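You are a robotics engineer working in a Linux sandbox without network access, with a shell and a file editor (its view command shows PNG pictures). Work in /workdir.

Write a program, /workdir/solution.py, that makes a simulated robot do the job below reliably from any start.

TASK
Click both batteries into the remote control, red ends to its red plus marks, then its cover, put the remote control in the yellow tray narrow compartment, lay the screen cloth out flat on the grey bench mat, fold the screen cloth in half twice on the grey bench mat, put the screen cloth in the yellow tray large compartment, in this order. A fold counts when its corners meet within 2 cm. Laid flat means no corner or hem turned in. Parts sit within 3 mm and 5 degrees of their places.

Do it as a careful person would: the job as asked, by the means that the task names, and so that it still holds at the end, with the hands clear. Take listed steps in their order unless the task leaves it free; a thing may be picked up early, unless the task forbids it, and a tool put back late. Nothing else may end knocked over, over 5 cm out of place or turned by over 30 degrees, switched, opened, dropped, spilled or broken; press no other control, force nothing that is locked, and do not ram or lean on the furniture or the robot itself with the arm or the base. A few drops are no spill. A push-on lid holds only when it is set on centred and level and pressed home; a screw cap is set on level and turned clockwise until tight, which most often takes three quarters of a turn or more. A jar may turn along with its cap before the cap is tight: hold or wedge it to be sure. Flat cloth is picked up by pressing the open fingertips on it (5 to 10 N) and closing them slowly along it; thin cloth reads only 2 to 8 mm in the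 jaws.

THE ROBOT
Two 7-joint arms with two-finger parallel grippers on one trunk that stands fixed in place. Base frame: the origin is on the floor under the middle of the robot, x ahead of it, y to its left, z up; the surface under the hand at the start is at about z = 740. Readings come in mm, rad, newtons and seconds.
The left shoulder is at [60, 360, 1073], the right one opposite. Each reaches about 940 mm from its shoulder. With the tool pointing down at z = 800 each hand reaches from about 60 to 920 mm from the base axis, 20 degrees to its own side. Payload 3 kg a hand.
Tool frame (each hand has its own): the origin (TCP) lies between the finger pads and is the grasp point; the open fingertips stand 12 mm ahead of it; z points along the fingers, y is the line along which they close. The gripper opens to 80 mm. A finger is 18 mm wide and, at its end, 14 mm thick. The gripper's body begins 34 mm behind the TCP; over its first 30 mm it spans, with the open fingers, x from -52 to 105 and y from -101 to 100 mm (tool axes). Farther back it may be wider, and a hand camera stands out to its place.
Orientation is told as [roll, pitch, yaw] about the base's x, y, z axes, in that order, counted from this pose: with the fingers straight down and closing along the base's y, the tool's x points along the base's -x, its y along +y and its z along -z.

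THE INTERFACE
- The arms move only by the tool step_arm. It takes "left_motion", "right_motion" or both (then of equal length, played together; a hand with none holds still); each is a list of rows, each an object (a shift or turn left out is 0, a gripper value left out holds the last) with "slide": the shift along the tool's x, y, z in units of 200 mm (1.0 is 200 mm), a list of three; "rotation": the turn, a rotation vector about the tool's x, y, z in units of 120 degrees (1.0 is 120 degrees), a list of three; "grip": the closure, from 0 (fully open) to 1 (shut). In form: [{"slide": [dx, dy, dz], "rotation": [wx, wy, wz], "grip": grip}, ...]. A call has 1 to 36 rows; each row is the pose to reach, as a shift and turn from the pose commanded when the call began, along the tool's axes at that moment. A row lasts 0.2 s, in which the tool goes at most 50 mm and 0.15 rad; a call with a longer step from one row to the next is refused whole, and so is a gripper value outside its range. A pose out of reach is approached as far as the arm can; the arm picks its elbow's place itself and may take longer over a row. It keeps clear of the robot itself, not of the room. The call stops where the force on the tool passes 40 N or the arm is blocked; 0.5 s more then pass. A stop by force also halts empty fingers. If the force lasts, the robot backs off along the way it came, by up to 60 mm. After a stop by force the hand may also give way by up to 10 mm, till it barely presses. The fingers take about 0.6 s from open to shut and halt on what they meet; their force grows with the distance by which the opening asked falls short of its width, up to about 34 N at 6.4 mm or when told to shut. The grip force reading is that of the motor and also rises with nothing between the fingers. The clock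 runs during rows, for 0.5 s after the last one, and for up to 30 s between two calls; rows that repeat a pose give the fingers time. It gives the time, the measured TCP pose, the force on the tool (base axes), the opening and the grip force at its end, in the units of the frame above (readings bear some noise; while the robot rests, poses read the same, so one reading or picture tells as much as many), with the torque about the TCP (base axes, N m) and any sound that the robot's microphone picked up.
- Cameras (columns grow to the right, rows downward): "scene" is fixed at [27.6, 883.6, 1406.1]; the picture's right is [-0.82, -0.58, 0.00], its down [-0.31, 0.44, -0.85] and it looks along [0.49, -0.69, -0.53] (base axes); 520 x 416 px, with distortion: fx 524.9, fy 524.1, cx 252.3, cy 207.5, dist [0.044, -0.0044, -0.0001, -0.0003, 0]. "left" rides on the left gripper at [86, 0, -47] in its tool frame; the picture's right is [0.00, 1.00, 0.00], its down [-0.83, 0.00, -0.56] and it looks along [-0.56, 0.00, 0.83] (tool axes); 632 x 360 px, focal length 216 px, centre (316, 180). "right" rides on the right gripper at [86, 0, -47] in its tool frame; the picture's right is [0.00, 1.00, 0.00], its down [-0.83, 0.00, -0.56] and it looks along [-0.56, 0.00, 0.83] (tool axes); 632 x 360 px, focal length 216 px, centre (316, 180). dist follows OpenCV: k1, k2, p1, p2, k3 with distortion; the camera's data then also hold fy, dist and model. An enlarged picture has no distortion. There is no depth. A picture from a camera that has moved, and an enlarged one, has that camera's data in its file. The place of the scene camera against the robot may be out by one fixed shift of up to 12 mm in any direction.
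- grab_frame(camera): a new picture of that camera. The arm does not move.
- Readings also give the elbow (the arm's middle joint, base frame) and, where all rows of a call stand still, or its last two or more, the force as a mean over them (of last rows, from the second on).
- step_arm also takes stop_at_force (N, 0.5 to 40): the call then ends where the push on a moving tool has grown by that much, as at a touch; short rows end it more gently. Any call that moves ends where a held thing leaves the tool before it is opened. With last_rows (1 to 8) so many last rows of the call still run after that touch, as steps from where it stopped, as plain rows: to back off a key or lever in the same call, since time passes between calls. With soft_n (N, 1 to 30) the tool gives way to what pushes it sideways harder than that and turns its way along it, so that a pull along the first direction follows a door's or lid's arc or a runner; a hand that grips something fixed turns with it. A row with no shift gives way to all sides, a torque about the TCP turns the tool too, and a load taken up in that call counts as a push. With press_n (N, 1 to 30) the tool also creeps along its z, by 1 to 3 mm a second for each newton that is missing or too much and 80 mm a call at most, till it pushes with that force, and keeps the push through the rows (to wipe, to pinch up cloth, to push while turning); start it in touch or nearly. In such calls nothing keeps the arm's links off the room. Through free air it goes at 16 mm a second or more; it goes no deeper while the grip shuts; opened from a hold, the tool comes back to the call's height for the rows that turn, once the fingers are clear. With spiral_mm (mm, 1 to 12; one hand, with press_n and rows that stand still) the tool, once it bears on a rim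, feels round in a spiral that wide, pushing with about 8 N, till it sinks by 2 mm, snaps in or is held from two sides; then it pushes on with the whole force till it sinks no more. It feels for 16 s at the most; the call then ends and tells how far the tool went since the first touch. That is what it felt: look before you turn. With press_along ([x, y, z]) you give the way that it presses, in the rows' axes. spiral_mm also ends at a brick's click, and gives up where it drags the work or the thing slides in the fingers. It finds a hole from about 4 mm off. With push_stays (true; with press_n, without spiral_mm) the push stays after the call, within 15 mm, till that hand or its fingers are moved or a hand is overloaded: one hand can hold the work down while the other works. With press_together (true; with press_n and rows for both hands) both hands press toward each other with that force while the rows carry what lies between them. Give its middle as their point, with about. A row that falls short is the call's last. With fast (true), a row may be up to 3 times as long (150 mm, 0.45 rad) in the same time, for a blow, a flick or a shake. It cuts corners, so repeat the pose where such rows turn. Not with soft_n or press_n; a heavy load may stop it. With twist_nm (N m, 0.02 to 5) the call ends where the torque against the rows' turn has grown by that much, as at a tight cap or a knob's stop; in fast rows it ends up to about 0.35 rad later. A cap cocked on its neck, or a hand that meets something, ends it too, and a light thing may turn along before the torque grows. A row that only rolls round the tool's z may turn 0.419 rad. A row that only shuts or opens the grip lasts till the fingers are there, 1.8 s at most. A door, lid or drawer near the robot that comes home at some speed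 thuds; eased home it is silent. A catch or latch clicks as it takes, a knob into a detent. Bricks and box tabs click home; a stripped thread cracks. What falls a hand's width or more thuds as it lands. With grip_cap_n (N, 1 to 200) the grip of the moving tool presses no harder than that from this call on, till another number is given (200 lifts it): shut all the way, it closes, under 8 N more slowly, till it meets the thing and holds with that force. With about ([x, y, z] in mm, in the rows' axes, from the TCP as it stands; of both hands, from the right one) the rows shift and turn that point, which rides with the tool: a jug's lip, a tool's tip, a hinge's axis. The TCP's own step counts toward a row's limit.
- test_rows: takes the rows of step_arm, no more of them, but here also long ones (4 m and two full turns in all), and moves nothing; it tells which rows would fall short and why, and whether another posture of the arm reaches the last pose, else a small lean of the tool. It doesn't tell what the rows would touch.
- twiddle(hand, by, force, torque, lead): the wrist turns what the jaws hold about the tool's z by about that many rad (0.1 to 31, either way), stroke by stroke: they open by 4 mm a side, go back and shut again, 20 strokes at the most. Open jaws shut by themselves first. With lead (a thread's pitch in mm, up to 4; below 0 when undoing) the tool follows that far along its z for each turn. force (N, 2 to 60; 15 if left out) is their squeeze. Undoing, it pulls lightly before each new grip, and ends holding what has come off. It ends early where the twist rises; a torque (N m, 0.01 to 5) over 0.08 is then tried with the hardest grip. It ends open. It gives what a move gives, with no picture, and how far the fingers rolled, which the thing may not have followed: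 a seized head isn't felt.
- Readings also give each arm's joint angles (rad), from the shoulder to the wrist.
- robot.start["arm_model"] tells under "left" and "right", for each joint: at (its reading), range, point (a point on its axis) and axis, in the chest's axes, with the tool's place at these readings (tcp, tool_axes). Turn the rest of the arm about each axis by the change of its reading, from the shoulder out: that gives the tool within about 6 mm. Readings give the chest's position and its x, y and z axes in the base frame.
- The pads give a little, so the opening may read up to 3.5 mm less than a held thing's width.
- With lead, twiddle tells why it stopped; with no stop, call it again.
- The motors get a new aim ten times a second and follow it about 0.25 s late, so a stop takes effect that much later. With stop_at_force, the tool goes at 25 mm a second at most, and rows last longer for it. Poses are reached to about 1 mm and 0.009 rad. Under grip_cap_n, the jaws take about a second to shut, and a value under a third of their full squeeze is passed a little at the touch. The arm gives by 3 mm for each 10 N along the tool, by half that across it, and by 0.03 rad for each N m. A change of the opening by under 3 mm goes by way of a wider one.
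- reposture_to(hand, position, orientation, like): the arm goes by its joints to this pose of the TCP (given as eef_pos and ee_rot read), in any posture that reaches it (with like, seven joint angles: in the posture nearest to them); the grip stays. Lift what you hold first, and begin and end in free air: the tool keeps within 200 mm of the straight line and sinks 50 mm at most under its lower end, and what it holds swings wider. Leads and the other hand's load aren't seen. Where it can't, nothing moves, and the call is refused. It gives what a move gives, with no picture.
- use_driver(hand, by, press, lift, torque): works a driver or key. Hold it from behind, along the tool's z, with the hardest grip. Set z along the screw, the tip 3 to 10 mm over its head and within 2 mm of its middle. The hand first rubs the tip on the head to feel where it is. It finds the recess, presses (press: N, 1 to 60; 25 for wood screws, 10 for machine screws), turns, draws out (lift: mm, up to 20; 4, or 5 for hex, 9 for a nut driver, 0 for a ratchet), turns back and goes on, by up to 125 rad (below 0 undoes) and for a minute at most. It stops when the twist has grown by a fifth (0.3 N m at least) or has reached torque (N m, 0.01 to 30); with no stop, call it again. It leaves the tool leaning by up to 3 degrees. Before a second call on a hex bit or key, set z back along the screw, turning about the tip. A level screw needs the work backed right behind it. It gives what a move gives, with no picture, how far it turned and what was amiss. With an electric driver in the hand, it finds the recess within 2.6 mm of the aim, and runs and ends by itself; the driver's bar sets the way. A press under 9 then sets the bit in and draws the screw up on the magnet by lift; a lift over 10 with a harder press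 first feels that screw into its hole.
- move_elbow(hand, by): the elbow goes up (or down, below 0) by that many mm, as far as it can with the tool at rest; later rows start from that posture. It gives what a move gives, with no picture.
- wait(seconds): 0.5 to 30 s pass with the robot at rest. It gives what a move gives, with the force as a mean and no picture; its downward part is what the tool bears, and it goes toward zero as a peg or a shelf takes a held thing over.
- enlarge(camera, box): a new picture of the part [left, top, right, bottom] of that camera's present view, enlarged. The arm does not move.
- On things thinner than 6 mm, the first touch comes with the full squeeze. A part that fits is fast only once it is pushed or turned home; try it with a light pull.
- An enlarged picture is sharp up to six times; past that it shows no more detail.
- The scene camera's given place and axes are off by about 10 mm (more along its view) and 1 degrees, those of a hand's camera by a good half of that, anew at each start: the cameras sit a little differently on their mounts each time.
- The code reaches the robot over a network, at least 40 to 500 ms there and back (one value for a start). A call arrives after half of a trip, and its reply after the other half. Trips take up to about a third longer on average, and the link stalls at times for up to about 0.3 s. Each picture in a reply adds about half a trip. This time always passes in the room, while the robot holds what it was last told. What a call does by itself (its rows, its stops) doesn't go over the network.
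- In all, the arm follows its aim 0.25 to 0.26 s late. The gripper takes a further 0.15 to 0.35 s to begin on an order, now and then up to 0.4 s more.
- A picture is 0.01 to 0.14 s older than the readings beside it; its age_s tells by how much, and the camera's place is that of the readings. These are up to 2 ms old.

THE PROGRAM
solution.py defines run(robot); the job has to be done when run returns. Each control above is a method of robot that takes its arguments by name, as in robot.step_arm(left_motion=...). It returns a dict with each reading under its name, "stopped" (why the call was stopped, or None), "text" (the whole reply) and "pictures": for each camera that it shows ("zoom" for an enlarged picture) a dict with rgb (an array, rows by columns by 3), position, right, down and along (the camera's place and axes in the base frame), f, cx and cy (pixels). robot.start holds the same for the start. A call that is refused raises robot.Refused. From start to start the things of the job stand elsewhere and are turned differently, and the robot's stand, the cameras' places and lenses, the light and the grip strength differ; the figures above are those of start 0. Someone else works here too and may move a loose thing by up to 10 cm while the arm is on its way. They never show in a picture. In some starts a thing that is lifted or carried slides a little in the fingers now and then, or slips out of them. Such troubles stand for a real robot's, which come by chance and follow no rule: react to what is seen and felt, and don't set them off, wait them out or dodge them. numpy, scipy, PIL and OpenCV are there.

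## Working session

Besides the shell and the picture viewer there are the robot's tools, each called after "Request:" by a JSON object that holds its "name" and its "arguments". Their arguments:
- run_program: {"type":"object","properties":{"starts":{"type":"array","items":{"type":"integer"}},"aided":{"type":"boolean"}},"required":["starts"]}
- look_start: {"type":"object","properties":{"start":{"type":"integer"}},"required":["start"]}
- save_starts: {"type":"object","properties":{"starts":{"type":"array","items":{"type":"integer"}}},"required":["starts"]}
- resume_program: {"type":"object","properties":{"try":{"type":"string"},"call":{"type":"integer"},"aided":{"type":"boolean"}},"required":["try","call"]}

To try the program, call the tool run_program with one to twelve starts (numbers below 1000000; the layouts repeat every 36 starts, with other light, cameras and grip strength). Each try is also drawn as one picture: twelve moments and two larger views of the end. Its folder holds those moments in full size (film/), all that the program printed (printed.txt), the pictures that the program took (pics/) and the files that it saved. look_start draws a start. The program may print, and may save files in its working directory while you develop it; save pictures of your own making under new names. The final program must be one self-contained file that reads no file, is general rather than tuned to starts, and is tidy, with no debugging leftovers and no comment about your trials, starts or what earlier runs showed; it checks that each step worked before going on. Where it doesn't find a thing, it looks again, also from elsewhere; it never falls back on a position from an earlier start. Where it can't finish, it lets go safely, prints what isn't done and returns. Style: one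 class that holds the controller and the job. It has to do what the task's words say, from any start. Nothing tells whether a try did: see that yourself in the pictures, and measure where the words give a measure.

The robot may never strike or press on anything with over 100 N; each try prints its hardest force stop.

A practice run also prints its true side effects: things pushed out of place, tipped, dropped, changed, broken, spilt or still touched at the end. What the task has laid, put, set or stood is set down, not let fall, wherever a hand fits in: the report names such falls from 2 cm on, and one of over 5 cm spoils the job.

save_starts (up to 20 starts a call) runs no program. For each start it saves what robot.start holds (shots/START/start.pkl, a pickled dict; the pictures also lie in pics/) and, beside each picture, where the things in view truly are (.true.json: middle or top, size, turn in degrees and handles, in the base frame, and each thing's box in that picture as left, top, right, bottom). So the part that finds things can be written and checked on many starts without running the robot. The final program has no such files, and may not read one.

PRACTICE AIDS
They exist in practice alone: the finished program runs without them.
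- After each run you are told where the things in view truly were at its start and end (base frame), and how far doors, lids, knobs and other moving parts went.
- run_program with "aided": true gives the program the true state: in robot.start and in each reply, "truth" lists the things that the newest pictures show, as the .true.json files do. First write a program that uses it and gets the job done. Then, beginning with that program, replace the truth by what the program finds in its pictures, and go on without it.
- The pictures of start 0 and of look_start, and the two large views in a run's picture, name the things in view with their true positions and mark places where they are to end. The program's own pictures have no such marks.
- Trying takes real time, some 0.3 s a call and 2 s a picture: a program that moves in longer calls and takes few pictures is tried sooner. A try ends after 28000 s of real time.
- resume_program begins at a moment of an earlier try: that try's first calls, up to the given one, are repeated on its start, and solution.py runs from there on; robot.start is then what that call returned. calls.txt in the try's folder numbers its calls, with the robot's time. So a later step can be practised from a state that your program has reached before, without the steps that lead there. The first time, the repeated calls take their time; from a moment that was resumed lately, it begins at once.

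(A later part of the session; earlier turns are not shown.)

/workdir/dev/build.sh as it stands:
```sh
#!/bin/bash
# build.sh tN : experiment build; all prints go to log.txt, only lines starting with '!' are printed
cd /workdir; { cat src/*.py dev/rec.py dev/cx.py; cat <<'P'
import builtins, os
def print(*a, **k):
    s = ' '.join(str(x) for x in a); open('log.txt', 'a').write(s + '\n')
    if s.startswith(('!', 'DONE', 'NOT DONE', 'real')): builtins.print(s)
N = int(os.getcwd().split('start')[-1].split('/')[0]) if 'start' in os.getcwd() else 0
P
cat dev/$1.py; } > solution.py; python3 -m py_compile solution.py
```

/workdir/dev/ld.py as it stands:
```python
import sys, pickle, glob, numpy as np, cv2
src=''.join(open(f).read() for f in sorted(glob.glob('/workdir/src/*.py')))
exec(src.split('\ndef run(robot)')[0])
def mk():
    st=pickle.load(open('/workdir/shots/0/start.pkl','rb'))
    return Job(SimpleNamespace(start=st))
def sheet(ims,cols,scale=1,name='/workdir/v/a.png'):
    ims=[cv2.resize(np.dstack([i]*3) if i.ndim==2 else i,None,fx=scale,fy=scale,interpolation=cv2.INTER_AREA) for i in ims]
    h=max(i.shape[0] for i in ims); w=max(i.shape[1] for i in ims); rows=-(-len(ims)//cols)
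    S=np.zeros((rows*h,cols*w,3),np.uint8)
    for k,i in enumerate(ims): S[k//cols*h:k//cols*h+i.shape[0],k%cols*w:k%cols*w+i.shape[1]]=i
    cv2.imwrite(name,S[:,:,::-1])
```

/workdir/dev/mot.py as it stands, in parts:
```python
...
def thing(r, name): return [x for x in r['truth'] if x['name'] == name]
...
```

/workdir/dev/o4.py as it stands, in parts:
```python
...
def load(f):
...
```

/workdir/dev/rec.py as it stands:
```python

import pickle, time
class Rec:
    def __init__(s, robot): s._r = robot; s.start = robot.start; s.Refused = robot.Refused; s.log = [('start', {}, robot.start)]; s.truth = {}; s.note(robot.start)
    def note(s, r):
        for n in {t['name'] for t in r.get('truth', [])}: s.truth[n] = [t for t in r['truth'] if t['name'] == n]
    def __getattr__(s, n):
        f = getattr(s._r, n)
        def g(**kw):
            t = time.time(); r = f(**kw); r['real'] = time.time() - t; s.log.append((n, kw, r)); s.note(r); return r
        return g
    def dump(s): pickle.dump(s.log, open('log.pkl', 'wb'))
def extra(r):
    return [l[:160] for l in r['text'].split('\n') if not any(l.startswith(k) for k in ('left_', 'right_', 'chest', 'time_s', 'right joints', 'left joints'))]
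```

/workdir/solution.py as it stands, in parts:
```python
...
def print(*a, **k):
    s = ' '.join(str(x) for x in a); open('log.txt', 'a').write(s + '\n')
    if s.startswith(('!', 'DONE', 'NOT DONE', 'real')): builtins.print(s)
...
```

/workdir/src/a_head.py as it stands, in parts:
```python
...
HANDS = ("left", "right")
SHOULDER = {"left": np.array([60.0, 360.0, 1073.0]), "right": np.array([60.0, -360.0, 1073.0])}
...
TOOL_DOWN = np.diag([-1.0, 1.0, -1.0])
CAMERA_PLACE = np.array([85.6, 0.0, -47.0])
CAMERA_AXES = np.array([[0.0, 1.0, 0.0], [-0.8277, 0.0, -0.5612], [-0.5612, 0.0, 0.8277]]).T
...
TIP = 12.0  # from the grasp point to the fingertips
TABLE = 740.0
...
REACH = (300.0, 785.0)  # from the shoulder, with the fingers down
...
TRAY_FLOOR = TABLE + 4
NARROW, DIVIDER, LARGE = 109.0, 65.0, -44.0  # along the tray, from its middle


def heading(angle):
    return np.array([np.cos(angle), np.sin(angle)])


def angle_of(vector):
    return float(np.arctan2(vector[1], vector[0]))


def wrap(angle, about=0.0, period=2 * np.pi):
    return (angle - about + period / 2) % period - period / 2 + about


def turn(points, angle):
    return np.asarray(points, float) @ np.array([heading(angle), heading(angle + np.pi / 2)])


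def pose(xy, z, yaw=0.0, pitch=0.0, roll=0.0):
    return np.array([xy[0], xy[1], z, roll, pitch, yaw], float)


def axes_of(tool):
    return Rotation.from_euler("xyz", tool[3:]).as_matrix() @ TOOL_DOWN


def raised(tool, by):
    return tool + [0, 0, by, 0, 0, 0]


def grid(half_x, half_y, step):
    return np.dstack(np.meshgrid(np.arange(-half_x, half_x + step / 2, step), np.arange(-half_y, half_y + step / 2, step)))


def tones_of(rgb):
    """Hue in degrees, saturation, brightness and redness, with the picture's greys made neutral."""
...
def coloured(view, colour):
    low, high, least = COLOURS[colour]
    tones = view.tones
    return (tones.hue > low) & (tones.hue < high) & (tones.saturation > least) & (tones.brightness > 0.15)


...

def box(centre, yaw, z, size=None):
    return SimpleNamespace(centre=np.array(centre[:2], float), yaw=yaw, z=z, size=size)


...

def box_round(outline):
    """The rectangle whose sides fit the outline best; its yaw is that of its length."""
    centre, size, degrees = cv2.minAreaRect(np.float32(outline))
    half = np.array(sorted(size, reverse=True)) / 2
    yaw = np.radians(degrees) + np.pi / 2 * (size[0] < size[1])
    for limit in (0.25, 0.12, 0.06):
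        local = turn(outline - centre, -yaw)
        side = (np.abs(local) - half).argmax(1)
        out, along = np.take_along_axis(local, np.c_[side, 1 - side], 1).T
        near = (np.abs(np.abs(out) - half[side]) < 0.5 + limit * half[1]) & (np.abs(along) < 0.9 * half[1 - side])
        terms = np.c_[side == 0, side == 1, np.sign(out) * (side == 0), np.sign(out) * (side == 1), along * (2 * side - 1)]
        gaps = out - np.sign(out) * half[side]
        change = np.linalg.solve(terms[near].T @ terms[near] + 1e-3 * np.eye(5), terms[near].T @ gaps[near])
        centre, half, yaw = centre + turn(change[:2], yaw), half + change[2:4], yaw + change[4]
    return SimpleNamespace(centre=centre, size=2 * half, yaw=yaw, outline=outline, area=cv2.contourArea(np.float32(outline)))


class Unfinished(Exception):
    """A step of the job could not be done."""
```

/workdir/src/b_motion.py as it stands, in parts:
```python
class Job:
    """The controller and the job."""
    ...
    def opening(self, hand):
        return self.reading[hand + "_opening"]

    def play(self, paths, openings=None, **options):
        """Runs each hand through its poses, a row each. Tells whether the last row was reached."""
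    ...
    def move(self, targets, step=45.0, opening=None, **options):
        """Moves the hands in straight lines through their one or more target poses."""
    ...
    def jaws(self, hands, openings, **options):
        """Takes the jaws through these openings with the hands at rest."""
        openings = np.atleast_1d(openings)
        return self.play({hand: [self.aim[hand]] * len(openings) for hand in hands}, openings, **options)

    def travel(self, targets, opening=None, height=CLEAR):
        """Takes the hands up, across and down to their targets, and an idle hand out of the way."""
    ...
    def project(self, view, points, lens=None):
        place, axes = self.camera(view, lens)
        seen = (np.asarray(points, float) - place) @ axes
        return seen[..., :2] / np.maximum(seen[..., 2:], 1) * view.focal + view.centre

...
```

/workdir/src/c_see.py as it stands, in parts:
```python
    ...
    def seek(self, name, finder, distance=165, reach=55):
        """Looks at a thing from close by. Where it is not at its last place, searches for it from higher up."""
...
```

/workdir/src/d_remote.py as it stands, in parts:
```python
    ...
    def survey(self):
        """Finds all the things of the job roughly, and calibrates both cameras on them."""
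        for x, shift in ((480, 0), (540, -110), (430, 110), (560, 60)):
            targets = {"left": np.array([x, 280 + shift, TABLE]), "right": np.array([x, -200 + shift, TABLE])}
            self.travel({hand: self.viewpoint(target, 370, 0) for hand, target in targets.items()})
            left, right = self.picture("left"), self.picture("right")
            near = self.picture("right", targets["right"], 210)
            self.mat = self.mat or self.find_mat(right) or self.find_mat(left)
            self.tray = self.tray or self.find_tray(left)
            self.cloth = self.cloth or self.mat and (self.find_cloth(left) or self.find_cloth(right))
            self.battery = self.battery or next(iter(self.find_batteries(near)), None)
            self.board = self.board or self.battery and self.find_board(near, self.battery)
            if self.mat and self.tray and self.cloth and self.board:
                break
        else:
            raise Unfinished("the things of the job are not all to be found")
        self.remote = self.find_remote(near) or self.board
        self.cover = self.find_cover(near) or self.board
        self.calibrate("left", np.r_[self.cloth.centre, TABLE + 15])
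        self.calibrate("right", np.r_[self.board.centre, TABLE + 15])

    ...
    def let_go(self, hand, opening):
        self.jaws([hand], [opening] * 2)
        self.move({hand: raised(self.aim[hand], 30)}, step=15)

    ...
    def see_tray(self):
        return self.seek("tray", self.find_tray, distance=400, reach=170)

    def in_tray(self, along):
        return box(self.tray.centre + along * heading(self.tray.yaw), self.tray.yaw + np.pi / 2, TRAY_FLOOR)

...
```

```bash
cd /workdir; python3 - <<'E'
p='src/a_head.py'; s=open(p).read()
s=s.replace('''NARROW, DIVIDER, LARGE = 109.0, 65.0, -44.0  # along the tray, from its middle
''','''NARROW, DIVIDER, LARGE = 109.0, 65.0, -44.0  # along the tray, from its middle
CLOTH_SIDE = 320.0
CLOTH_TOUCH = TABLE + TIP + 2  # height of the grasp point with the fingertips on the cloth
CORNERS = np.array([[1, 1], [1, -1], [-1, 1], [-1, -1]])  # far left, far right, near left, near right
''')
s=s.replace('''def box_round(outline):''','''def corners_of(thing):
    return thing.centre + turn(CORNERS * thing.size / 2, thing.yaw)


def gap_between(thing, other):
    """How far two rectangles are apart at the least; the first may have many centres."""
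    gaps = []
    for angle in (thing.yaw, thing.yaw + np.pi / 2, other.yaw, other.yaw + np.pi / 2):
        spans = [np.abs(heading(angle - each.yaw)) @ each.size / 2 for each in (thing, other)]
        gaps.append(np.abs((thing.centre - other.centre) @ heading(angle)) - sum(spans))
    return np.max(gaps, 0)


def margin_within(thing, other):
    """How far a rectangle, which may have many centres, lies inside another."""
    span = np.abs(turn(CORNERS * thing.size / 2, thing.yaw - other.yaw)).max(0)
    return (other.size / 2 - span - np.abs(turn(thing.centre - other.centre, -other.yaw))).min(-1)


def tips_of(patch, yaw):
    """The outline's outermost points along the diagonals of a square with that yaw."""
    return patch.outline[(turn(CORNERS, yaw) @ patch.outline.T).argmax(1)].astype(float)


def edge_of(patch, start, angle):
    """Where the line from `start` at that angle leaves the outline."""
    along, across = turn(patch.outline - start, -angle).T
    near = np.abs(across) < 9
    return start + heading(angle) * np.median(along[near & (along > along[near].max() - 8)])


def box_round(outline):''')
s=s.replace('''def box(centre, yaw, z, size=None):
    return SimpleNamespace(centre=np.array(centre[:2], float), yaw=yaw, z=z, size=size)''','''def box(centre, yaw, z, size=None):
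    return SimpleNamespace(centre=np.array(centre, float)[..., :2], yaw=yaw, z=z, size=size)''')
open(p,'w').write(s)
p='src/d_remote.py'; s=open(p).read()
s=s.replace("for x, shift in ((480, 0), (540, -110), (430, 110), (560, 60)):","for x, shift in ((500, 0), (600, 30), (540, -110), (430, 110), (640, 110)):")
open(p,'w').write(s)
E
cat > src/e_cloth.py <<'E'

    # ---- the cloth ----

    def see_cloth(self, width):
        reach = width / 2 + 35
        return self.seek("cloth", self.find_cloth, distance=1.75 * reach, reach=reach)

    def cloth_site(self, board):
        """Where the flat cloth has the most room, and how much."""
        places = (self.mat.centre + grid(70, 300, 5)).reshape(-1, 2)
        square = wrap(self.tray.yaw, 0, np.pi / 2)
        best = []
        for yaw in np.radians(np.arange(-24, 25, 2)):
            site = box(places, yaw, TABLE, np.full(2, CLOTH_SIDE))
            corners = places[:, None] + turn(CORNERS * (CLOTH_SIDE / 2 - 15), yaw)
            spans = np.linalg.norm(corners - [SHOULDER[hand][:2] for hand in HANDS * 2], axis=-1)
            room = np.min([gap_between(site, self.tray), gap_between(site, board), margin_within(site, self.mat) + 10,
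                           spans.min(1) - REACH[0] + 15, REACH[1] + 15 - spans.max(1)], 0)
            scores = np.minimum(room, 25) - 0.03 * np.linalg.norm(places - self.cloth.centre, axis=1) - 5 * abs(yaw - square)
            best.append((scores.max(), room[scores.argmax()], box(places[scores.argmax()], yaw, TABLE, site.size)))
        return max(best, key=lambda option: option[0])[1:]

    def side_by_side(self, places, z, yaw):
        """Poses for the left and the right hand, with their cameras turned outward."""
        return {hand: pose(place, z, yaw + side * np.pi / 2) for hand, place, side in zip(HANDS, places, (-1, 1))}

    def drag(self, tools, ends):
        """Presses the shut fingertips on the cloth and draws them along to their ends."""
        self.travel({hand: raised(tool, 30) for hand, tool in tools.items()}, opening=0)
        self.move({hand: raised(tool, 3) for hand, tool in tools.items()}, step=12, stop_at_force=6)
        self.jaws(list(tools), [0] * 3, press_n=4)
        self.move({hand: np.r_[ends[hand], self.aim[hand][2:]] for hand in tools}, step=15, press_n=4)
        self.move({hand: raised(self.aim[hand], 50) for hand in tools})

    def lay_flat(self, site):
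        goals = corners_of(site)
        for _ in range(8):
            cloth = self.see_cloth(CLOTH_SIDE)
            tips = tips_of(cloth, site.yaw)
            tips = tips_of(cloth, angle_of(tips[:2].sum(0) - tips[2:].sum(0)))
            misses = np.linalg.norm(tips - goals, axis=1)
            print('!  flat', round(cloth.area / CLOTH_SIDE ** 2, 3), cloth.size.round(1), misses.round(), self.robot.truth['screen cloth'][0]['lies_open'])
            if cloth.area > 0.965 * CLOTH_SIDE ** 2 and min(gap_between(cloth, thing) for thing in (self.tray, self.board)) > 0:
                return cloth
            outward = ((goals - tips) @ heading(site.yaw) * CORNERS[:, 0]).reshape(2, 2).sum(1)
            edge = slice(0, 2) if outward[0] > outward[1] else slice(2, 4)
            inward = (tips.mean(0) - tips) / np.linalg.norm(tips.mean(0) - tips, axis=1, keepdims=True)
            ends = site.centre + turn(CORNERS * (CLOTH_SIDE / 2 - V['slack']), site.yaw)
            self.drag(self.side_by_side((tips + 28 * inward)[edge], CLOTH_TOUCH, site.yaw), dict(zip(HANDS, ends[edge])))
        raise Unfinished("the cloth does not lie flat")

    def pinch(self, paths, openings, force):
        """Presses the open fingertips on the cloth and shuts them along it. Tells whether every hand got some."""
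        hands = list(paths)
        self.travel({hand: raised(paths[hand][0], 35) for hand in hands}, opening=openings[0])
        self.move({hand: raised(paths[hand][0], 3) for hand in hands}, step=12)
        self.jaws(hands, [openings[0]] * 3, press_n=force)
        self.play({hand: [raised(tool, self.aim[hand][2] - path[0][2]) for tool in path[1:] + path[-1:] * 2]
                   for hand, path in paths.items()}, np.r_[openings[1:], 0, 0], press_n=force)
        print('!  pinch', [(self.opening(hand), self.reading[hand + '_grip_force']) for hand in hands], extra(self.reading))
        if min(self.reading[hand + "_grip_force"] for hand in hands) < 15:
            self.jaws(hands, [max(map(self.opening, hands)) + 7], press_n=force)
            self.jaws(hands, [0, 0], press_n=force)
            print('!  again', [(self.opening(hand), self.reading[hand + '_grip_force']) for hand in hands], extra(self.reading))
        return all(self.opening(hand) > 1.2 for hand in hands)

    def fold(self, tools, opening, force, goal, way):
        """Lifts the cloth by two points of its fold line and lays it down along `way`, the line ending at the goal."""
        openings = np.linspace(opening, 0, int(opening / 9) + 2)
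        held = self.pinch({hand: [tool] * len(openings) for hand, tool in tools.items()}, openings, force)
        middle = np.mean([tool[:2] for tool in tools.values()], 0)

        def pair(place, twist, z):
            return {hand: pose(place + turn((tool[:2] - middle) * V['stretch'], twist), z, tool[5] + twist) for hand, tool in tools.items()}

        if held:
            self.move(pair(middle, 0, 840), step=30)
            for back, z, step in V['lay']:
                self.move(pair(goal.centre - back * way, goal.yaw, z), step=step)
            print('!  laid', [self.opening(hand) for hand in tools], extra(self.reading))
        self.jaws(list(tools), [40, 40])
        self.move({hand: raised(self.aim[hand], 80) for hand in tools})

    def first_fold(self, cloth):
        yaw = wrap(cloth.yaw, 0, np.pi / 2)
        tips = tips_of(cloth, yaw)
        far, near = tips[:2].mean(0), tips[2:].mean(0)
        yaw, middle = angle_of(far - near), (far + near) / 2
        middle = middle + V['bias1'] * heading(yaw + np.pi / 2)
        tools = {hand: pose(middle + side * (CLOTH_SIDE / 2 - V['inset']) * heading(yaw), CLOTH_TOUCH, yaw)
                 for hand, side in zip(HANDS, (1, -1))}
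        way = heading(yaw + np.pi / 2)
        self.fold(tools, V['W1'], 6, box(middle + 75 * way, 0, TABLE), way)

    def second_fold(self, cloth):
        tips = tips_of(cloth, wrap(cloth.yaw, 0, np.pi))
        yaw, middle = angle_of(tips[1] - tips[3]), (tips[1] + tips[3]) / 2
        middle = middle + V['bias2'] * heading(yaw)
        across = heading(yaw + np.pi / 2)
        spine, hem = (edge_of(cloth, middle + 80 * across, yaw + side * np.pi / 2) for side in (1, -1))
        print('!  strip', cloth.size.round(1), 'middle width', np.linalg.norm(spine - hem).round(1), 'hem bow', ((middle - hem) @ across).round(1))
        tools = self.side_by_side([spine - V['spine'] * across, hem + V['hem'] * across], CLOTH_TOUCH, yaw)
        centre = (spine + hem) / 2
        self.fold(tools, V['W2'], 5, box(centre + 75 * heading(yaw), 0, TABLE), heading(yaw))

    def stow_cloth(self, cloth):
        hand, yaw = "left", wrap(cloth.yaw, 0, np.pi / 2)
        across = heading(yaw + np.pi / 2)
        spine = edge_of(cloth, cloth.centre + V['along'] * heading(yaw), yaw + np.pi / 2)
        openings = np.r_[np.linspace(V['W3'], 14, 6), 0]
        path = []
        for width in np.maximum(openings, 8):
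            tool = pose(spine + (V['out'] - V['W3']) * across, TABLE, yaw, 0, -V['h3'] / (max(width, 30) + 14))
            axes = axes_of(tool)
            path.append(tool - np.r_[(axes @ [0, -width / 2, TIP])[:2], (axes @ [0, width / 2 + 14, TIP])[2], 0, 0, 0])
        if self.pinch({hand: path}, openings, 8):
            goal = self.in_tray(LARGE)
            goal.yaw = wrap(self.tray.yaw, 0, np.pi / 2)
            way = heading(goal.yaw + np.pi / 2)
            rest = V['rest']
            up = pose(path[-1][:2] + 30 * across, V['lift'], yaw)
            self.move({hand: up}, step=15)
            if V['lift'] > 900:
                self.move({hand: [pose(goal.centre - 85 * way, V['lift'], goal.yaw), pose(goal.centre - 85 * way, 880, goal.yaw)]}, step=25)
                self.move({hand: pose(goal.centre - 40 * way, 845, goal.yaw)}, step=15)
            else:
                self.move({hand: [pose(goal.centre - 100 * way, V['lift'], goal.yaw), pose(goal.centre - 30 * way, V['lift'], goal.yaw)]}, step=18)
                self.move({hand: pose(goal.centre + (rest - 26) * way, 810, goal.yaw)}, step=15)
            self.move({hand: pose(goal.centre + rest * way, 763, goal.yaw)}, step=15)
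            print('!  carried', self.opening(hand), extra(self.reading))
            self.play({hand: [self.aim[hand] + np.r_[way * (width - 8) / 2, 0, 0, 0, 0] for width in (20, 32, 44, 44)]}, [20, 32, 44, 44])
        self.let_go(hand, 44)
E
cat > dev/k1.py <<'E'
V = dict(slack=15, stretch=1.0, lay=[(175, 930, 30), (175, 900, 30), (115, 865, 20), (0, 762, 20)], bias1=0, inset=30, W1=44, bias2=0, spine=12, hem=1, W2=56,
         along=0, W3=60, out=8, h3=3.5, rest=36, lift=826)
V.update([{}, dict(inset=60), dict(stretch=1.02, lift=935), dict(inset=45, lift=860), dict(lift=935), dict(inset=60, stretch=1.02)][N // 36 % 6])
def gaps(j, tag):
    K = np.array(j.robot.truth['screen cloth'][0]['own_corners'])[:, :2]; yaw = wrap(j.cloth.yaw, 0, np.pi / 2)
    L = turn(K - K[0], -yaw).round().astype(int)
    print('!', tag, 'c0=near right c1=far right c2=far left c3=near left' * 0, L.tolist(), 'max', round(max(np.linalg.norm(a - b) for a in K for b in K)), 'size', j.cloth.size.round(), 'fill', round(j.cloth.area / j.cloth.size.prod(), 3))
    views[tag] = (j.cloth, K, j.lens)
views = {}
def run(robot):
    t0 = time.time(); robot = Rec(robot); j = Job(robot)
    try:
        j.survey(); j.see_tray(); room, site = j.cloth_site(j.board); print('! site', round(room), site.centre.round(), round(np.degrees(site.yaw)))
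        c = j.lay_flat(site); gaps(j, 'flat')
        j.first_fold(c); c = j.see_cloth(CLOTH_SIDE * 0.6); gaps(j, 'strip')
        j.second_fold(c); c = j.see_cloth(CLOTH_SIDE * 0.6); gaps(j, 'quarter')
        j.stow_cloth(c); j.cloth = j.in_tray(LARGE); c = j.see_cloth(CLOTH_SIDE * 0.6); gaps(j, 'tray'); print('DONE', turn(c.centre - j.in_tray(LARGE).centre, -j.tray.yaw).round())
    except Unfinished as e: print('NOT DONE', e)
    pickle.dump(views, open('views.pkl', 'wb'))
    print('real', round(time.time() - t0))
E
dev/build.sh k1
```

```text
(no output)
```

Request:
{"name": "run_program", "arguments": {"starts": [35,71,107,124,150,207], "aided": true}}

```text
start 35: the program ran to its end; ended at 203 s after 123 calls; force stops 0; side effects: none; picture: runs/039_start35/film.png
truly, at the start (base frame, mm): remote control middle [456.0, -308.0, 761.0], turned -165.0 degrees; battery middle [381.0, -260.0, 755.0], turned -165.0 degrees; battery middle [372.0, -225.0, 755.0], turned 15.0 degrees; battery cover middle [483.0, -216.0, 757.0], turned -171.0 degrees; yellow tray narrow compartment top [591.0, 453.0, 744.0], turned -87.0 degrees; screen cloth middle [539.0, 72.0, 753.0], its own corners [[446.0, -55.0, 741.0], [652.0, -11.0, 741.0], [627.0, 186.0, 744.0], [413.0, 145.0, 742.0]], 43% lying open; grey bench mat top [480.0, 111.0, 740.0], turned 0.0 degrees; yellow tray large compartment top [438.0, 446.0, 744.0], turned -87.0 degrees; remote board middle [445.0, -267.0, 745.0], turned 105.0 degrees; red loom middle [570.0, -436.0, 743.0]; red plug middle [547.0, -518.0, 745.0], turned -85.0 degrees; yellow loom middle [670.0, -436.0, 743.0]; red plug middle [593.0, -518.0, 745.0], turned -95.0 degrees; yellow plug middle [647.0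, -518.0, 745.0], turned -76.0 degrees; yellow plug middle [693.0, -518.0, 745.0], turned -109.0 degrees
truly, at the end (base frame, mm): remote control middle [456.0, -308.0, 761.0], turned -165.0 degrees; battery middle [381.0, -260.0, 755.0], turned -165.0 degrees; battery middle [372.0, -225.0, 755.0], turned 15.0 degrees; battery cover middle [483.0, -216.0, 757.0], turned -171.0 degrees; yellow tray narrow compartment top [591.0, 453.0, 744.0], turned -87.0 degrees; screen cloth middle [515.0, 63.0, 741.0], its own corners [[355.0, -108.0, 741.0], [677.0, -95.0, 741.0], [668.0, 225.0, 743.0], [347.0, 210.0, 742.0]], 100% lying open; grey bench mat top [480.0, 111.0, 740.0], turned 0.0 degrees; yellow tray large compartment top [438.0, 446.0, 744.0], turned -87.0 degrees; remote board middle [445.0, -267.0, 745.0], turned 105.0 degrees; yellow tray middle [482.0, 448.0, 752.0], turned -87.0 degrees; red loom middle [570.0, -436.0, 743.0]; screening can middle [700.0, 607.0, 778.0], turned -90.0 degrees; control knob middle [595.0, 610.0, 756.0], turned -40.0 degrees; fuse cap middle [647.0, 620.0, 761.0], turned -90.0 degrees; pilot bulb middle [550.0, 610.0, 765.0], turned -90.0 degrees
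! site 29 [508.  58.] 2
!  flat 0.407 [214.5 193.5] [ 52.  89.  98. 108.] 0.43
!  flat 0.779 [298.6 284.9] [47. 87.  8.  5.] 0.83
!  flat 0.941 [313.5 305.7] [ 5.  8. 10.  6.] 1.0
!  flat 0.96 [312.7 312.4] [2. 7. 3. 4.] 1.0
!  flat 0.962 [314.  312.6] [6. 4. 8. 4.] 1.0
!  flat 0.964 [313.3 313.7] [3. 6. 4. 5.] 1.0
!  flat 0.963 [314.  312.7] [5. 4. 7. 3.] 1.0
!  flat 0.964 [313.4 313.6] [4. 8. 4. 4.] 1.0
NOT DONE the cloth does not lie flat
real 352

start 71: the program ran to its end; ended at 228 s after 125 calls; force stops 0; side effects: none; picture: runs/039_start71/film.png
truly, at the start (base frame, mm): remote control middle [456.0, -308.0, 761.0], turned -165.0 degrees; battery middle [381.0, -260.0, 755.0], turned -165.0 degrees; battery middle [372.0, -225.0, 755.0], turned 15.0 degrees; battery cover middle [483.0, -216.0, 757.0], turned -171.0 degrees; yellow tray narrow compartment top [591.0, 453.0, 744.0], turned -87.0 degrees; screen cloth middle [539.0, 72.0, 753.0], its own corners [[446.0, -55.0, 741.0], [652.0, -11.0, 741.0], [627.0, 186.0, 744.0], [413.0, 145.0, 742.0]], 43% lying open; grey bench mat top [480.0, 111.0, 740.0], turned 0.0 degrees; yellow tray large compartment top [438.0, 446.0, 744.0], turned -87.0 degrees; remote board middle [445.0, -267.0, 745.0], turned 105.0 degrees; red loom middle [570.0, -436.0, 743.0]; yellow loom middle [670.0, -436.0, 743.0]; red plug middle [547.0, -518.0, 745.0], turned -85.0 degrees; red plug middle [593.0, -518.0, 745.0], turned -95.0 degrees; yellow tray middle [482.0, 448.0, 752.0], turned -87.0 degrees; yellow plug middle [647.0, -518.0, 745.0], turned -76.0 degrees; yellow plug middle [693.0, -518.0, 745.0], turned -109.0 degrees
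truly, at the end (base frame, mm): remote control middle [456.0, -308.0, 761.0], turned -165.0 degrees; battery middle [381.0, -260.0, 755.0], turned -165.0 degrees; battery middle [372.0, -225.0, 755.0], turned 15.0 degrees; battery cover middle [483.0, -216.0, 757.0], turned -171.0 degrees; yellow tray narrow compartment top [591.0, 453.0, 744.0], turned -87.0 degrees; screen cloth middle [522.0, 73.0, 741.0], its own corners [[364.0, -100.0, 741.0], [686.0, -85.0, 741.0], [675.0, 236.0, 742.0], [353.0, 219.0, 742.0]], 100% lying open; grey bench mat top [480.0, 111.0, 740.0], turned 0.0 degrees; yellow tray large compartment top [438.0, 446.0, 744.0], turned -87.0 degrees; yellow tray middle [482.0, 448.0, 752.0], turned -87.0 degrees; remote board middle [445.0, -267.0, 745.0], turned 105.0 degrees; yellow loom middle [670.0, -436.0, 743.0]; red loom middle [570.0, -436.0, 743.0]; screening can middle [700.0, 607.0, 778.0], turned -90.0 degrees; control knob middle [595.0, 610.0, 756.0], turned -40.0 degrees; fuse cap middle [647.0, 620.0, 761.0], turned -90.0 degrees; pilot bulb middle [550.0, 610.0, 765.0], turned -90.0 degrees
! site 29 [514.  72.] 2
!  flat 0.405 [213.1 193.2] [ 66.  81. 103.  98.] 0.43
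!  flat 0.769 [299.4 281. ] [60. 83.  7.  3.] 0.82
!  flat 0.947 [313.7 307.7] [ 5.  6. 12. 10.] 1.0
!  flat 0.956 [312.7 311.8] [4. 8. 3. 6.] 1.0
!  flat 0.957 [313.3 311.5] [5. 3. 8. 3.] 1.0
!  flat 0.961 [313.1 312.8] [5. 7. 4. 2.] 1.0
!  flat 0.962 [313.8 312.7] [5. 3. 7. 5.] 1.0
!  flat 0.963 [313.1 313.5] [5. 8. 5. 3.] 1.0
NOT DONE the cloth does not lie flat
real 389

start 107: the program ran to its end; ended at 206 s after 125 calls; force stops 0; side effects: none; picture: runs/039_start107/film.png
truly, at the start (base frame, mm): remote control middle [456.0, -308.0, 761.0], turned -165.0 degrees; battery middle [381.0, -260.0, 755.0], turned -165.0 degrees; battery middle [372.0, -225.0, 755.0], turned 15.0 degrees; battery cover middle [483.0, -216.0, 757.0], turned -171.0 degrees; yellow tray narrow compartment top [591.0, 453.0, 744.0], turned -87.0 degrees; screen cloth middle [539.0, 72.0, 753.0], its own corners [[446.0, -55.0, 741.0], [652.0, -11.0, 741.0], [627.0, 186.0, 744.0], [413.0, 145.0, 742.0]], 43% lying open; grey bench mat top [480.0, 111.0, 740.0], turned 0.0 degrees; yellow tray large compartment top [438.0, 446.0, 744.0], turned -87.0 degrees; remote board middle [445.0, -267.0, 745.0], turned 105.0 degrees; red loom middle [570.0, -436.0, 743.0]; yellow tray middle [482.0, 448.0, 752.0], turned -87.0 degrees; red plug middle [547.0, -518.0, 745.0], turned -85.0 degrees; yellow loom middle [670.0, -436.0, 743.0]; red plug middle [593.0, -518.0, 745.0], turned -95.0 degrees; yellow plug middle [647.0, -518.0, 745.0], turned -76.0 degrees; yellow plug middle [693.0, -518.0, 745.0], turned -109.0 degrees
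truly, at the end (base frame, mm): remote control middle [456.0, -308.0, 761.0], turned -165.0 degrees; battery middle [381.0, -260.0, 755.0], turned -165.0 degrees; battery middle [372.0, -225.0, 755.0], turned 15.0 degrees; battery cover middle [483.0, -216.0, 757.0], turned -171.0 degrees; yellow tray narrow compartment top [591.0, 453.0, 744.0], turned -87.0 degrees; screen cloth middle [527.0, 72.0, 741.0], its own corners [[367.0, -100.0, 741.0], [690.0, -86.0, 741.0], [681.0, 235.0, 743.0], [359.0, 219.0, 742.0]], 100% lying open; grey bench mat top [480.0, 111.0, 740.0], turned 0.0 degrees; yellow tray large compartment top [438.0, 446.0, 744.0], turned -87.0 degrees; yellow tray middle [482.0, 448.0, 752.0], turned -87.0 degrees; remote board middle [445.0, -267.0, 745.0], turned 105.0 degrees; screening can middle [700.0, 607.0, 778.0], turned -90.0 degrees; control knob middle [595.0, 610.0, 756.0], turned -40.0 degrees; fuse cap middle [647.0, 620.0, 761.0], turned -90.0 degrees; pilot bulb middle [550.0, 610.0, 765.0], turned -90.0 degrees; screening can middle [700.0, 655.0, 778.0], turned -90.0 degrees; fittings board middle [625.0, 655.0, 750.0], turned -90.0 degrees
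! site 29 [520.  69.] 2
!  flat 0.403 [212.7 192.8] [ 69.  84. 100.  93.] 0.43
!  flat 0.747 [297.3 275.9] [60. 86.  7.  1.] 0.79
!  flat 0.948 [314.2 307.5] [ 5.  6. 11.  6.] 1.0
!  flat 0.956 [312.6 311.8] [5. 8. 4. 4.] 1.0
!  flat 0.959 [313.6 311.8] [4. 3. 9. 4.] 1.0
!  flat 0.962 [313.2 313.2] [6. 9. 2. 4.] 1.0
!  flat 0.963 [314.2 312.8] [5. 5. 8. 5.] 1.0
!  flat 0.962 [313.4 313. ] [5. 8. 4. 3.] 1.0
NOT DONE the cloth does not lie flat
real 359

start 124: the program ran to its end; ended at 297 s after 164 calls; force stops 0; side effects: none; picture: runs/039_start124/film.png
truly, at the start (base frame, mm): remote control middle [453.0, -298.0, 761.0], turned -89.0 degrees; battery middle [389.0, -359.0, 755.0], turned -89.0 degrees; battery middle [353.0, -360.0, 755.0], turned 91.0 degrees; battery cover middle [370.0, -249.0, 757.0], turned -95.0 degrees; yellow tray narrow compartment top [642.0, 380.0, 744.0], turned -102.0 degrees; screen cloth middle [537.0, 122.0, 753.0], its own corners [[411.0, 29.0, 741.0], [620.0, 9.0, 741.0], [655.0, 204.0, 743.0], [439.0, 229.0, 742.0]], 43% lying open; grey bench mat top [480.0, 111.0, 740.0], turned 0.0 degrees; yellow tray large compartment top [492.0, 413.0, 744.0], turned -102.0 degrees; red loom middle [570.0, -436.0, 743.0]; red plug middle [547.0, -518.0, 745.0], turned -85.0 degrees; red plug middle [593.0, -518.0, 745.0], turned -95.0 degrees; yellow plug middle [647.0, -518.0, 745.0], turned -76.0 degrees; yellow loom middle [670.0, -436.0, 743.0]; remote board middle [411.0, -299.0, 745.0], turned -179.0 degrees; yellow plug middle [693.0, -518.0, 745.0], turned -109.0 degrees
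truly, at the end (base frame, mm): remote control middle [453.0, -298.0, 761.0], turned -89.0 degrees; battery middle [389.0, -359.0, 755.0], turned -89.0 degrees; battery middle [353.0, -360.0, 755.0], turned 91.0 degrees; battery cover middle [370.0, -249.0, 757.0], turned -95.0 degrees; yellow tray narrow compartment top [642.0, 380.0, 744.0], turned -102.0 degrees; screen cloth middle [501.0, 398.0, 750.0], its own corners [[425.0, 321.0, 761.0], [416.0, 334.0, 745.0], [400.0, 358.0, 745.0], [432.0, 331.0, 746.0]], 28% lying open; grey bench mat top [480.0, 111.0, 740.0], turned 0.0 degrees; yellow tray large compartment top [492.0, 413.0, 744.0], turned -102.0 degrees; screening can middle [700.0, 607.0, 778.0], turned -90.0 degrees; screening can middle [700.0, 655.0, 778.0], turned -90.0 degrees; fuse cap middle [647.0, 620.0, 761.0], turned -90.0 degrees; smoothing capacitor middle [647.0, 685.0, 778.0], turned -90.0 degrees; screening can middle [700.0, 703.0, 778.0], turned -90.0 degrees; control knob middle [595.0, 610.0, 756.0], turned -40.0 degrees; control knob middle [597.0, 655.0, 756.0], turned -125.0 degrees; fittings board middle [625.0, 655.0, 750.0], turned -90.0 degrees
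! site 26 [490. 114.] -12
!  flat 0.402 [211.8 192.2] [ 42.  87. 106. 120.] 0.43
!  flat 0.813 [299.8 292.9] [39. 75.  6.  3.] 0.87
!  flat 0.945 [313.8 306.8] [6. 7. 8. 5.] 1.0
!  flat 0.958 [313.3 311.6] [2. 7. 4. 4.] 1.0
!  flat 0.965 [314.7 312.8] [3. 2. 6. 4.] 1.0
!  flat 0.965 [314.2 313.4] [5. 6. 6. 5.] 1.0
! flat  [[0, 0], [322, 8], [321, 327], [-2, 322]] max 458 size [314. 313.] fill 1.004
!  pinch [(1.9, 16.3), (2.1, 19.9)] []
!  laid [1.9, 2.1] []
! strip  [[0, 0], [317, 4], [318, 6], [70, 11]] max 318 size [315. 157.] fill 0.994
!  strip [315.1 156.7] middle width 158.1 hem bow -2.5
!  pinch [(3.9, 24.7), (0.2, 10.8)] []
!  again [(3.6, 34.0), (2.1, 0.3)] []
!  laid [3.6, 0.0] []
! quarter  [[0, 0], [19, 95], [-5, 101], [-11, 55]] max 101 size [179. 167.] fill 0.928
!  pinch [(3.8, 33.8)] []
!  carried 3.8 []
NOT DONE the cloth is not to be found
real 730

start 150: the program ran to its end; ended at 19 s after 20 calls; force stops 0; side effects: none; picture: runs/039_start150/film.png
truly, at the start (base frame, mm): remote control middle [396.0, -265.0, 761.0], turned 91.0 degrees; battery middle [460.0, -205.0, 755.0], turned 91.0 degrees; battery middle [496.0, -204.0, 755.0], turned -89.0 degrees; battery cover middle [478.0, -315.0, 757.0], turned 85.0 degrees; yellow tray narrow compartment top [565.0, 399.0, 744.0], turned -105.0 degrees; screen cloth middle [483.0, 176.0, 753.0], its own corners [[363.0, 74.0, 741.0], [574.0, 70.0, 741.0], [595.0, 266.0, 743.0], [377.0, 276.0, 742.0]], 43% lying open; yellow tray large compartment top [417.0, 439.0, 744.0], turned -105.0 degrees; red loom middle [570.0, -386.0, 743.0]; yellow loom middle [670.0, -386.0, 743.0]; red plug middle [593.0, -468.0, 745.0], turned -95.0 degrees; red plug middle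 [547.0, -468.0, 745.0], turned -85.0 degrees; yellow plug middle [647.0, -468.0, 745.0], turned -76.0 degrees; yellow plug middle [693.0, -468.0, 745.0], turned -109.0 degrees; remote board middle [438.0, -265.0, 745.0], turned 1.0 degrees; yellow tray middle [460.0, 428.0, 752.0], turned -105.0 degrees
truly, at the end (base frame, mm): remote control middle [396.0, -265.0, 761.0], turned 91.0 degrees; battery middle [460.0, -205.0, 755.0], turned 91.0 degrees; battery middle [496.0, -204.0, 755.0], turned -89.0 degrees; battery cover middle [478.0, -315.0, 757.0], turned 85.0 degrees; yellow tray narrow compartment top [565.0, 399.0, 744.0], turned -105.0 degrees; screen cloth middle [483.0, 176.0, 753.0], its own corners [[363.0, 74.0, 741.0], [574.0, 70.0, 741.0], [595.0, 266.0, 743.0], [377.0, 276.0, 742.0]], 43% lying open; grey bench mat top [480.0, 160.0, 740.0], turned 0.0 degrees; yellow tray large compartment top [417.0, 439.0, 744.0], turned -105.0 degrees; yellow tray middle [460.0, 428.0, 752.0], turned -105.0 degrees; screening can middle [700.0, 657.0, 778.0], turned -90.0 degrees; fuse cap middle [647.0, 670.0, 761.0], turned -90.0 degrees; control knob middle [595.0, 660.0, 756.0], turned -40.0 degrees; pilot bulb middle [550.0, 660.0, 765.0], turned -90.0 degrees; screening can middle [700.0, 705.0, 778.0], turned -90.0 degrees; remote board middle [438.0, -265.0, 745.0], turned 1.0 degrees; yellow loom middle [670.0, -386.0, 743.0]
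NOT DONE the things of the job are not all to be found
real 35

start 207: the program ran to its end; ended at 210 s after 124 calls; force stops 0; side effects: none; picture: runs/039_start207/film.png
truly, at the start (base frame, mm): remote control middle [380.0, -349.0, 761.0], turned 174.0 degrees; battery middle [327.0, -279.0, 755.0], turned 174.0 degrees; battery middle [331.0, -243.0, 755.0], turned -6.0 degrees; battery cover middle [439.0, -273.0, 757.0], turned 168.0 degrees; yellow tray narrow compartment top [678.0, 380.0, 744.0], turned -88.0 degrees; screen cloth middle [538.0, 107.0, 753.0], its own corners [[428.0, -6.0, 741.0], [638.0, 8.0, 741.0], [641.0, 206.0, 744.0], [423.0, 196.0, 742.0]], 42% lying open; grey bench mat top [480.0, 111.0, 740.0], turned 0.0 degrees; yellow tray large compartment top [524.0, 375.0, 744.0], turned -88.0 degrees; remote board middle [384.0, -308.0, 745.0], turned 84.0 degrees; yellow tray middle [569.0, 376.0, 752.0], turned -88.0 degrees; red loom middle [570.0, -436.0, 743.0]; red plug middle [547.0, -518.0, 745.0], turned -85.0 degrees; red plug middle [593.0, -518.0, 745.0], turned -95.0 degrees; yellow loom middle [670.0, -436.0, 743.0]; yellow plug middle [647.0, -518.0, 745.0], turned -76.0 degrees
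truly, at the end (base frame, mm): remote control middle [380.0, -349.0, 761.0], turned 174.0 degrees; battery middle [327.0, -279.0, 755.0], turned 174.0 degrees; battery middle [331.0, -243.0, 755.0], turned -6.0 degrees; battery cover middle [439.0, -273.0, 757.0], turned 168.0 degrees; yellow tray narrow compartment top [678.0, 380.0, 744.0], turned -88.0 degrees; screen cloth middle [531.0, 84.0, 741.0], its own corners [[371.0, -87.0, 741.0], [693.0, -71.0, 741.0], [682.0, 248.0, 743.0], [362.0, 232.0, 742.0]], 100% lying open; grey bench mat top [480.0, 111.0, 740.0], turned 0.0 degrees; yellow tray large compartment top [524.0, 375.0, 744.0], turned -88.0 degrees; yellow tray middle [569.0, 376.0, 752.0], turned -88.0 degrees; screening can middle [700.0, 607.0, 778.0], turned -90.0 degrees; yellow loom middle [670.0, -436.0, 743.0]; remote board middle [384.0, -308.0, 745.0], turned 84.0 degrees; control knob middle [595.0, 610.0, 756.0], turned -40.0 degrees; fuse cap middle [647.0, 620.0, 761.0], turned -90.0 degrees; red loom middle [570.0, -436.0, 743.0]; pilot bulb middle [550.0, 610.0, 765.0], turned -90.0 degrees
! site 25 [522.  82.] 2
!  flat 0.403 [213.3 193.1] [ 55.  98.  80. 101.] 0.42
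!  flat 0.731 [305.2 273.4] [52. 95.  6.  1.] 0.78
!  flat 0.942 [313.9 305.9] [ 4.  9. 10.  8.] 1.0
!  flat 0.955 [312.4 311.8] [ 5. 10.  3.  3.] 1.0
!  flat 0.959 [313.7 312.1] [ 6.  5. 10.  6.] 1.0
!  flat 0.962 [313.3 313. ] [3. 9. 3. 6.] 1.0
!  flat 0.962 [313.8 312.7] [4. 3. 8. 6.] 1.0
!  flat 0.963 [313.7 313.2] [2. 7. 1. 4.] 1.0
NOT DONE the cloth does not lie flat
real 370
```

```bash
cd /workdir
cat runs/039_start150/log.txt; python3 - <<'E'
import sys; sys.path.insert(0,'/workdir/dev')
from ld import *
V=pickle.load(open('/workdir/runs/039_start124/views.pkl','rb'))
ims=[V[k][0].view.rgb for k in V]
f=sorted(glob.glob('/workdir/runs/039_start124/pics/*zoom.png')); ims.append(cv2.imread(f[-1])[:,:,::-1])
f=sorted(glob.glob('/workdir/runs/039_start150/pics/*.png')); ims+= [cv2.imread(x)[:,:,::-1] for x in f[3:5]]
sheet(ims,3,0.8)
E
```

```text
  mat [484. -68.] 0.09
  board [ 440.4 -259.7] 90.6 0.11
NOT DONE the things of the job are not all to be found
real 35
```

View /workdir/v/a.png

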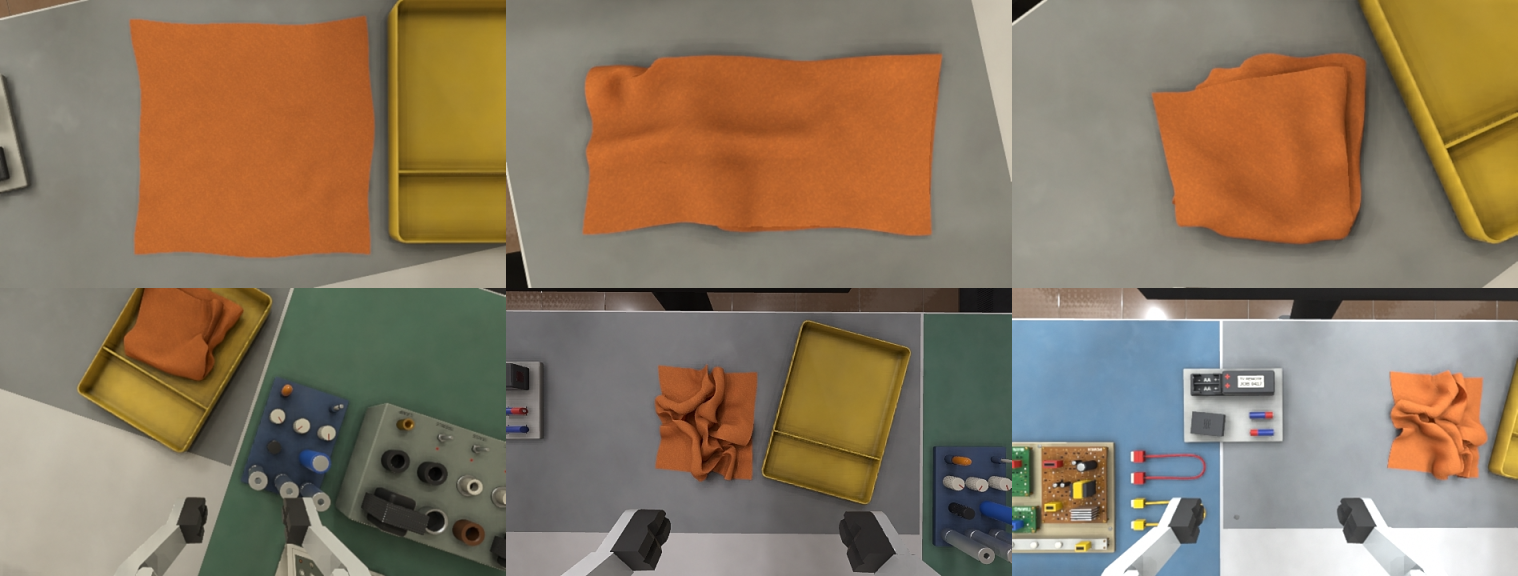

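```bash
cd /workdir; ls runs/039_start124/film; python3 - <<'E'
import sys; sys.path.insert(0,'/workdir/dev')
from ld import *
V=pickle.load(open('/workdir/runs/039_start124/views.pkl','rb'))
c,K,l=V['strip']; j=mk(); j.lens=l
im=cv2.resize(c.view.rgb,None,fx=2.2,fy=2.2,interpolation=cv2.INTER_CUBIC)
for i,k in enumerate(K):
    p=j.project(c.view,np.r_[k,742])*2.2; cv2.circle(im,tuple(np.int32(p)),4,(0,0,255),1); cv2.putText(im,str(i),tuple(np.int32(p+6)),0,.6,(0,0,255),1)
sheet([im],1)
E
```

```text
00_0s.png
01_20s.png
02_38s.png
03_63s.png
04_83s.png
05_104s.png
06_123s.png
07_148s.png
08_174s.png
09_217s.png
10_257s.png
11_297s.png
```

View /workdir/v/a.png

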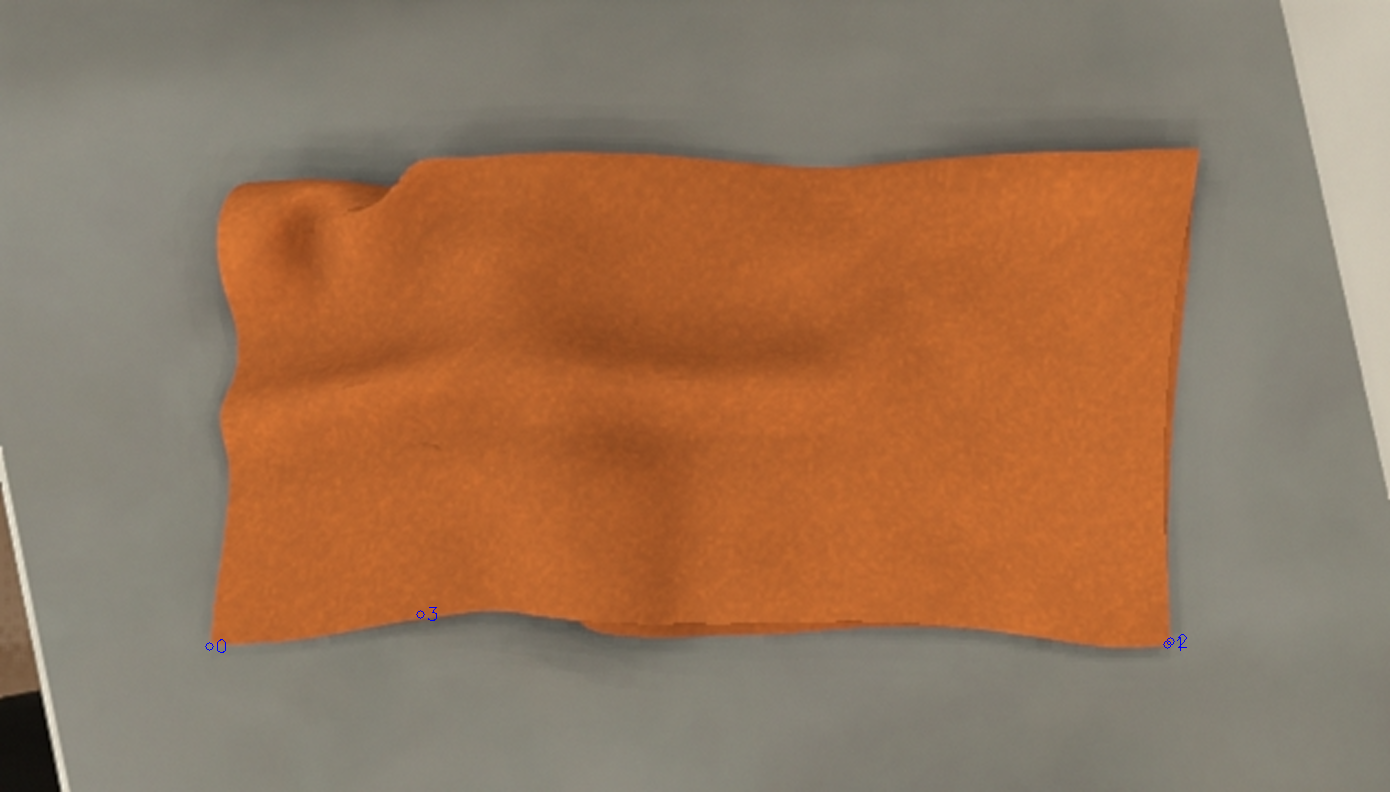

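```bash
cd /workdir; cat >> dev/ld.py <<'E'
import json
def view_from(png, hand):
    d=json.load(open(png[:-3]+'json')); v=SimpleNamespace(hand=hand)
    axes=np.array([d['right'],d['down'],d['along']]).T@CAMERA_AXES.T
    v.tool=np.r_[np.array(d['position'])-axes@CAMERA_PLACE,Rotation.from_matrix(axes@TOOL_DOWN).as_euler('xyz')]
    v.rgb=cv2.imread(png)[:,:,::-1].copy(); v.focal=d['f']; v.centre=np.array([d['cx'],d['cy']])-.5; v.tones=tones_of(v.rgb); return v
E
python3 - <<'E'
import sys; sys.path.insert(0,'/workdir/dev')
from ld import *
f=sorted(glob.glob('/workdir/runs/039_start124/pics/*zoom.png'))[-8:]; print(f[0], json.load(open(f[0][:-3]+'json')).keys())
ims=[]
for x in f[:4]:
    v=view_from(x,'left'); ims+=[v.rgb,np.uint8(coloured(v,'orange'))*255]
    print(np.percentile(v.tones.hue[v.tones.saturation>.45],[1,10,30,50,70,90,99]).round())
sheet(ims,4,.6)
E
```

```text
/workdir/runs/039_start124/pics/170_zoom.png dict_keys(['position', 'right', 'down', 'along', 'f', 'cx', 'cy', 'age_s'])
[21. 22. 23. 23. 44. 45. 46.]
[21. 22. 22. 39. 42. 43. 45.]
[ 21.  22.  23.  41.  43.  45. 222.]
[ 21.  21.  22.  39.  41.  42. 223.]
```

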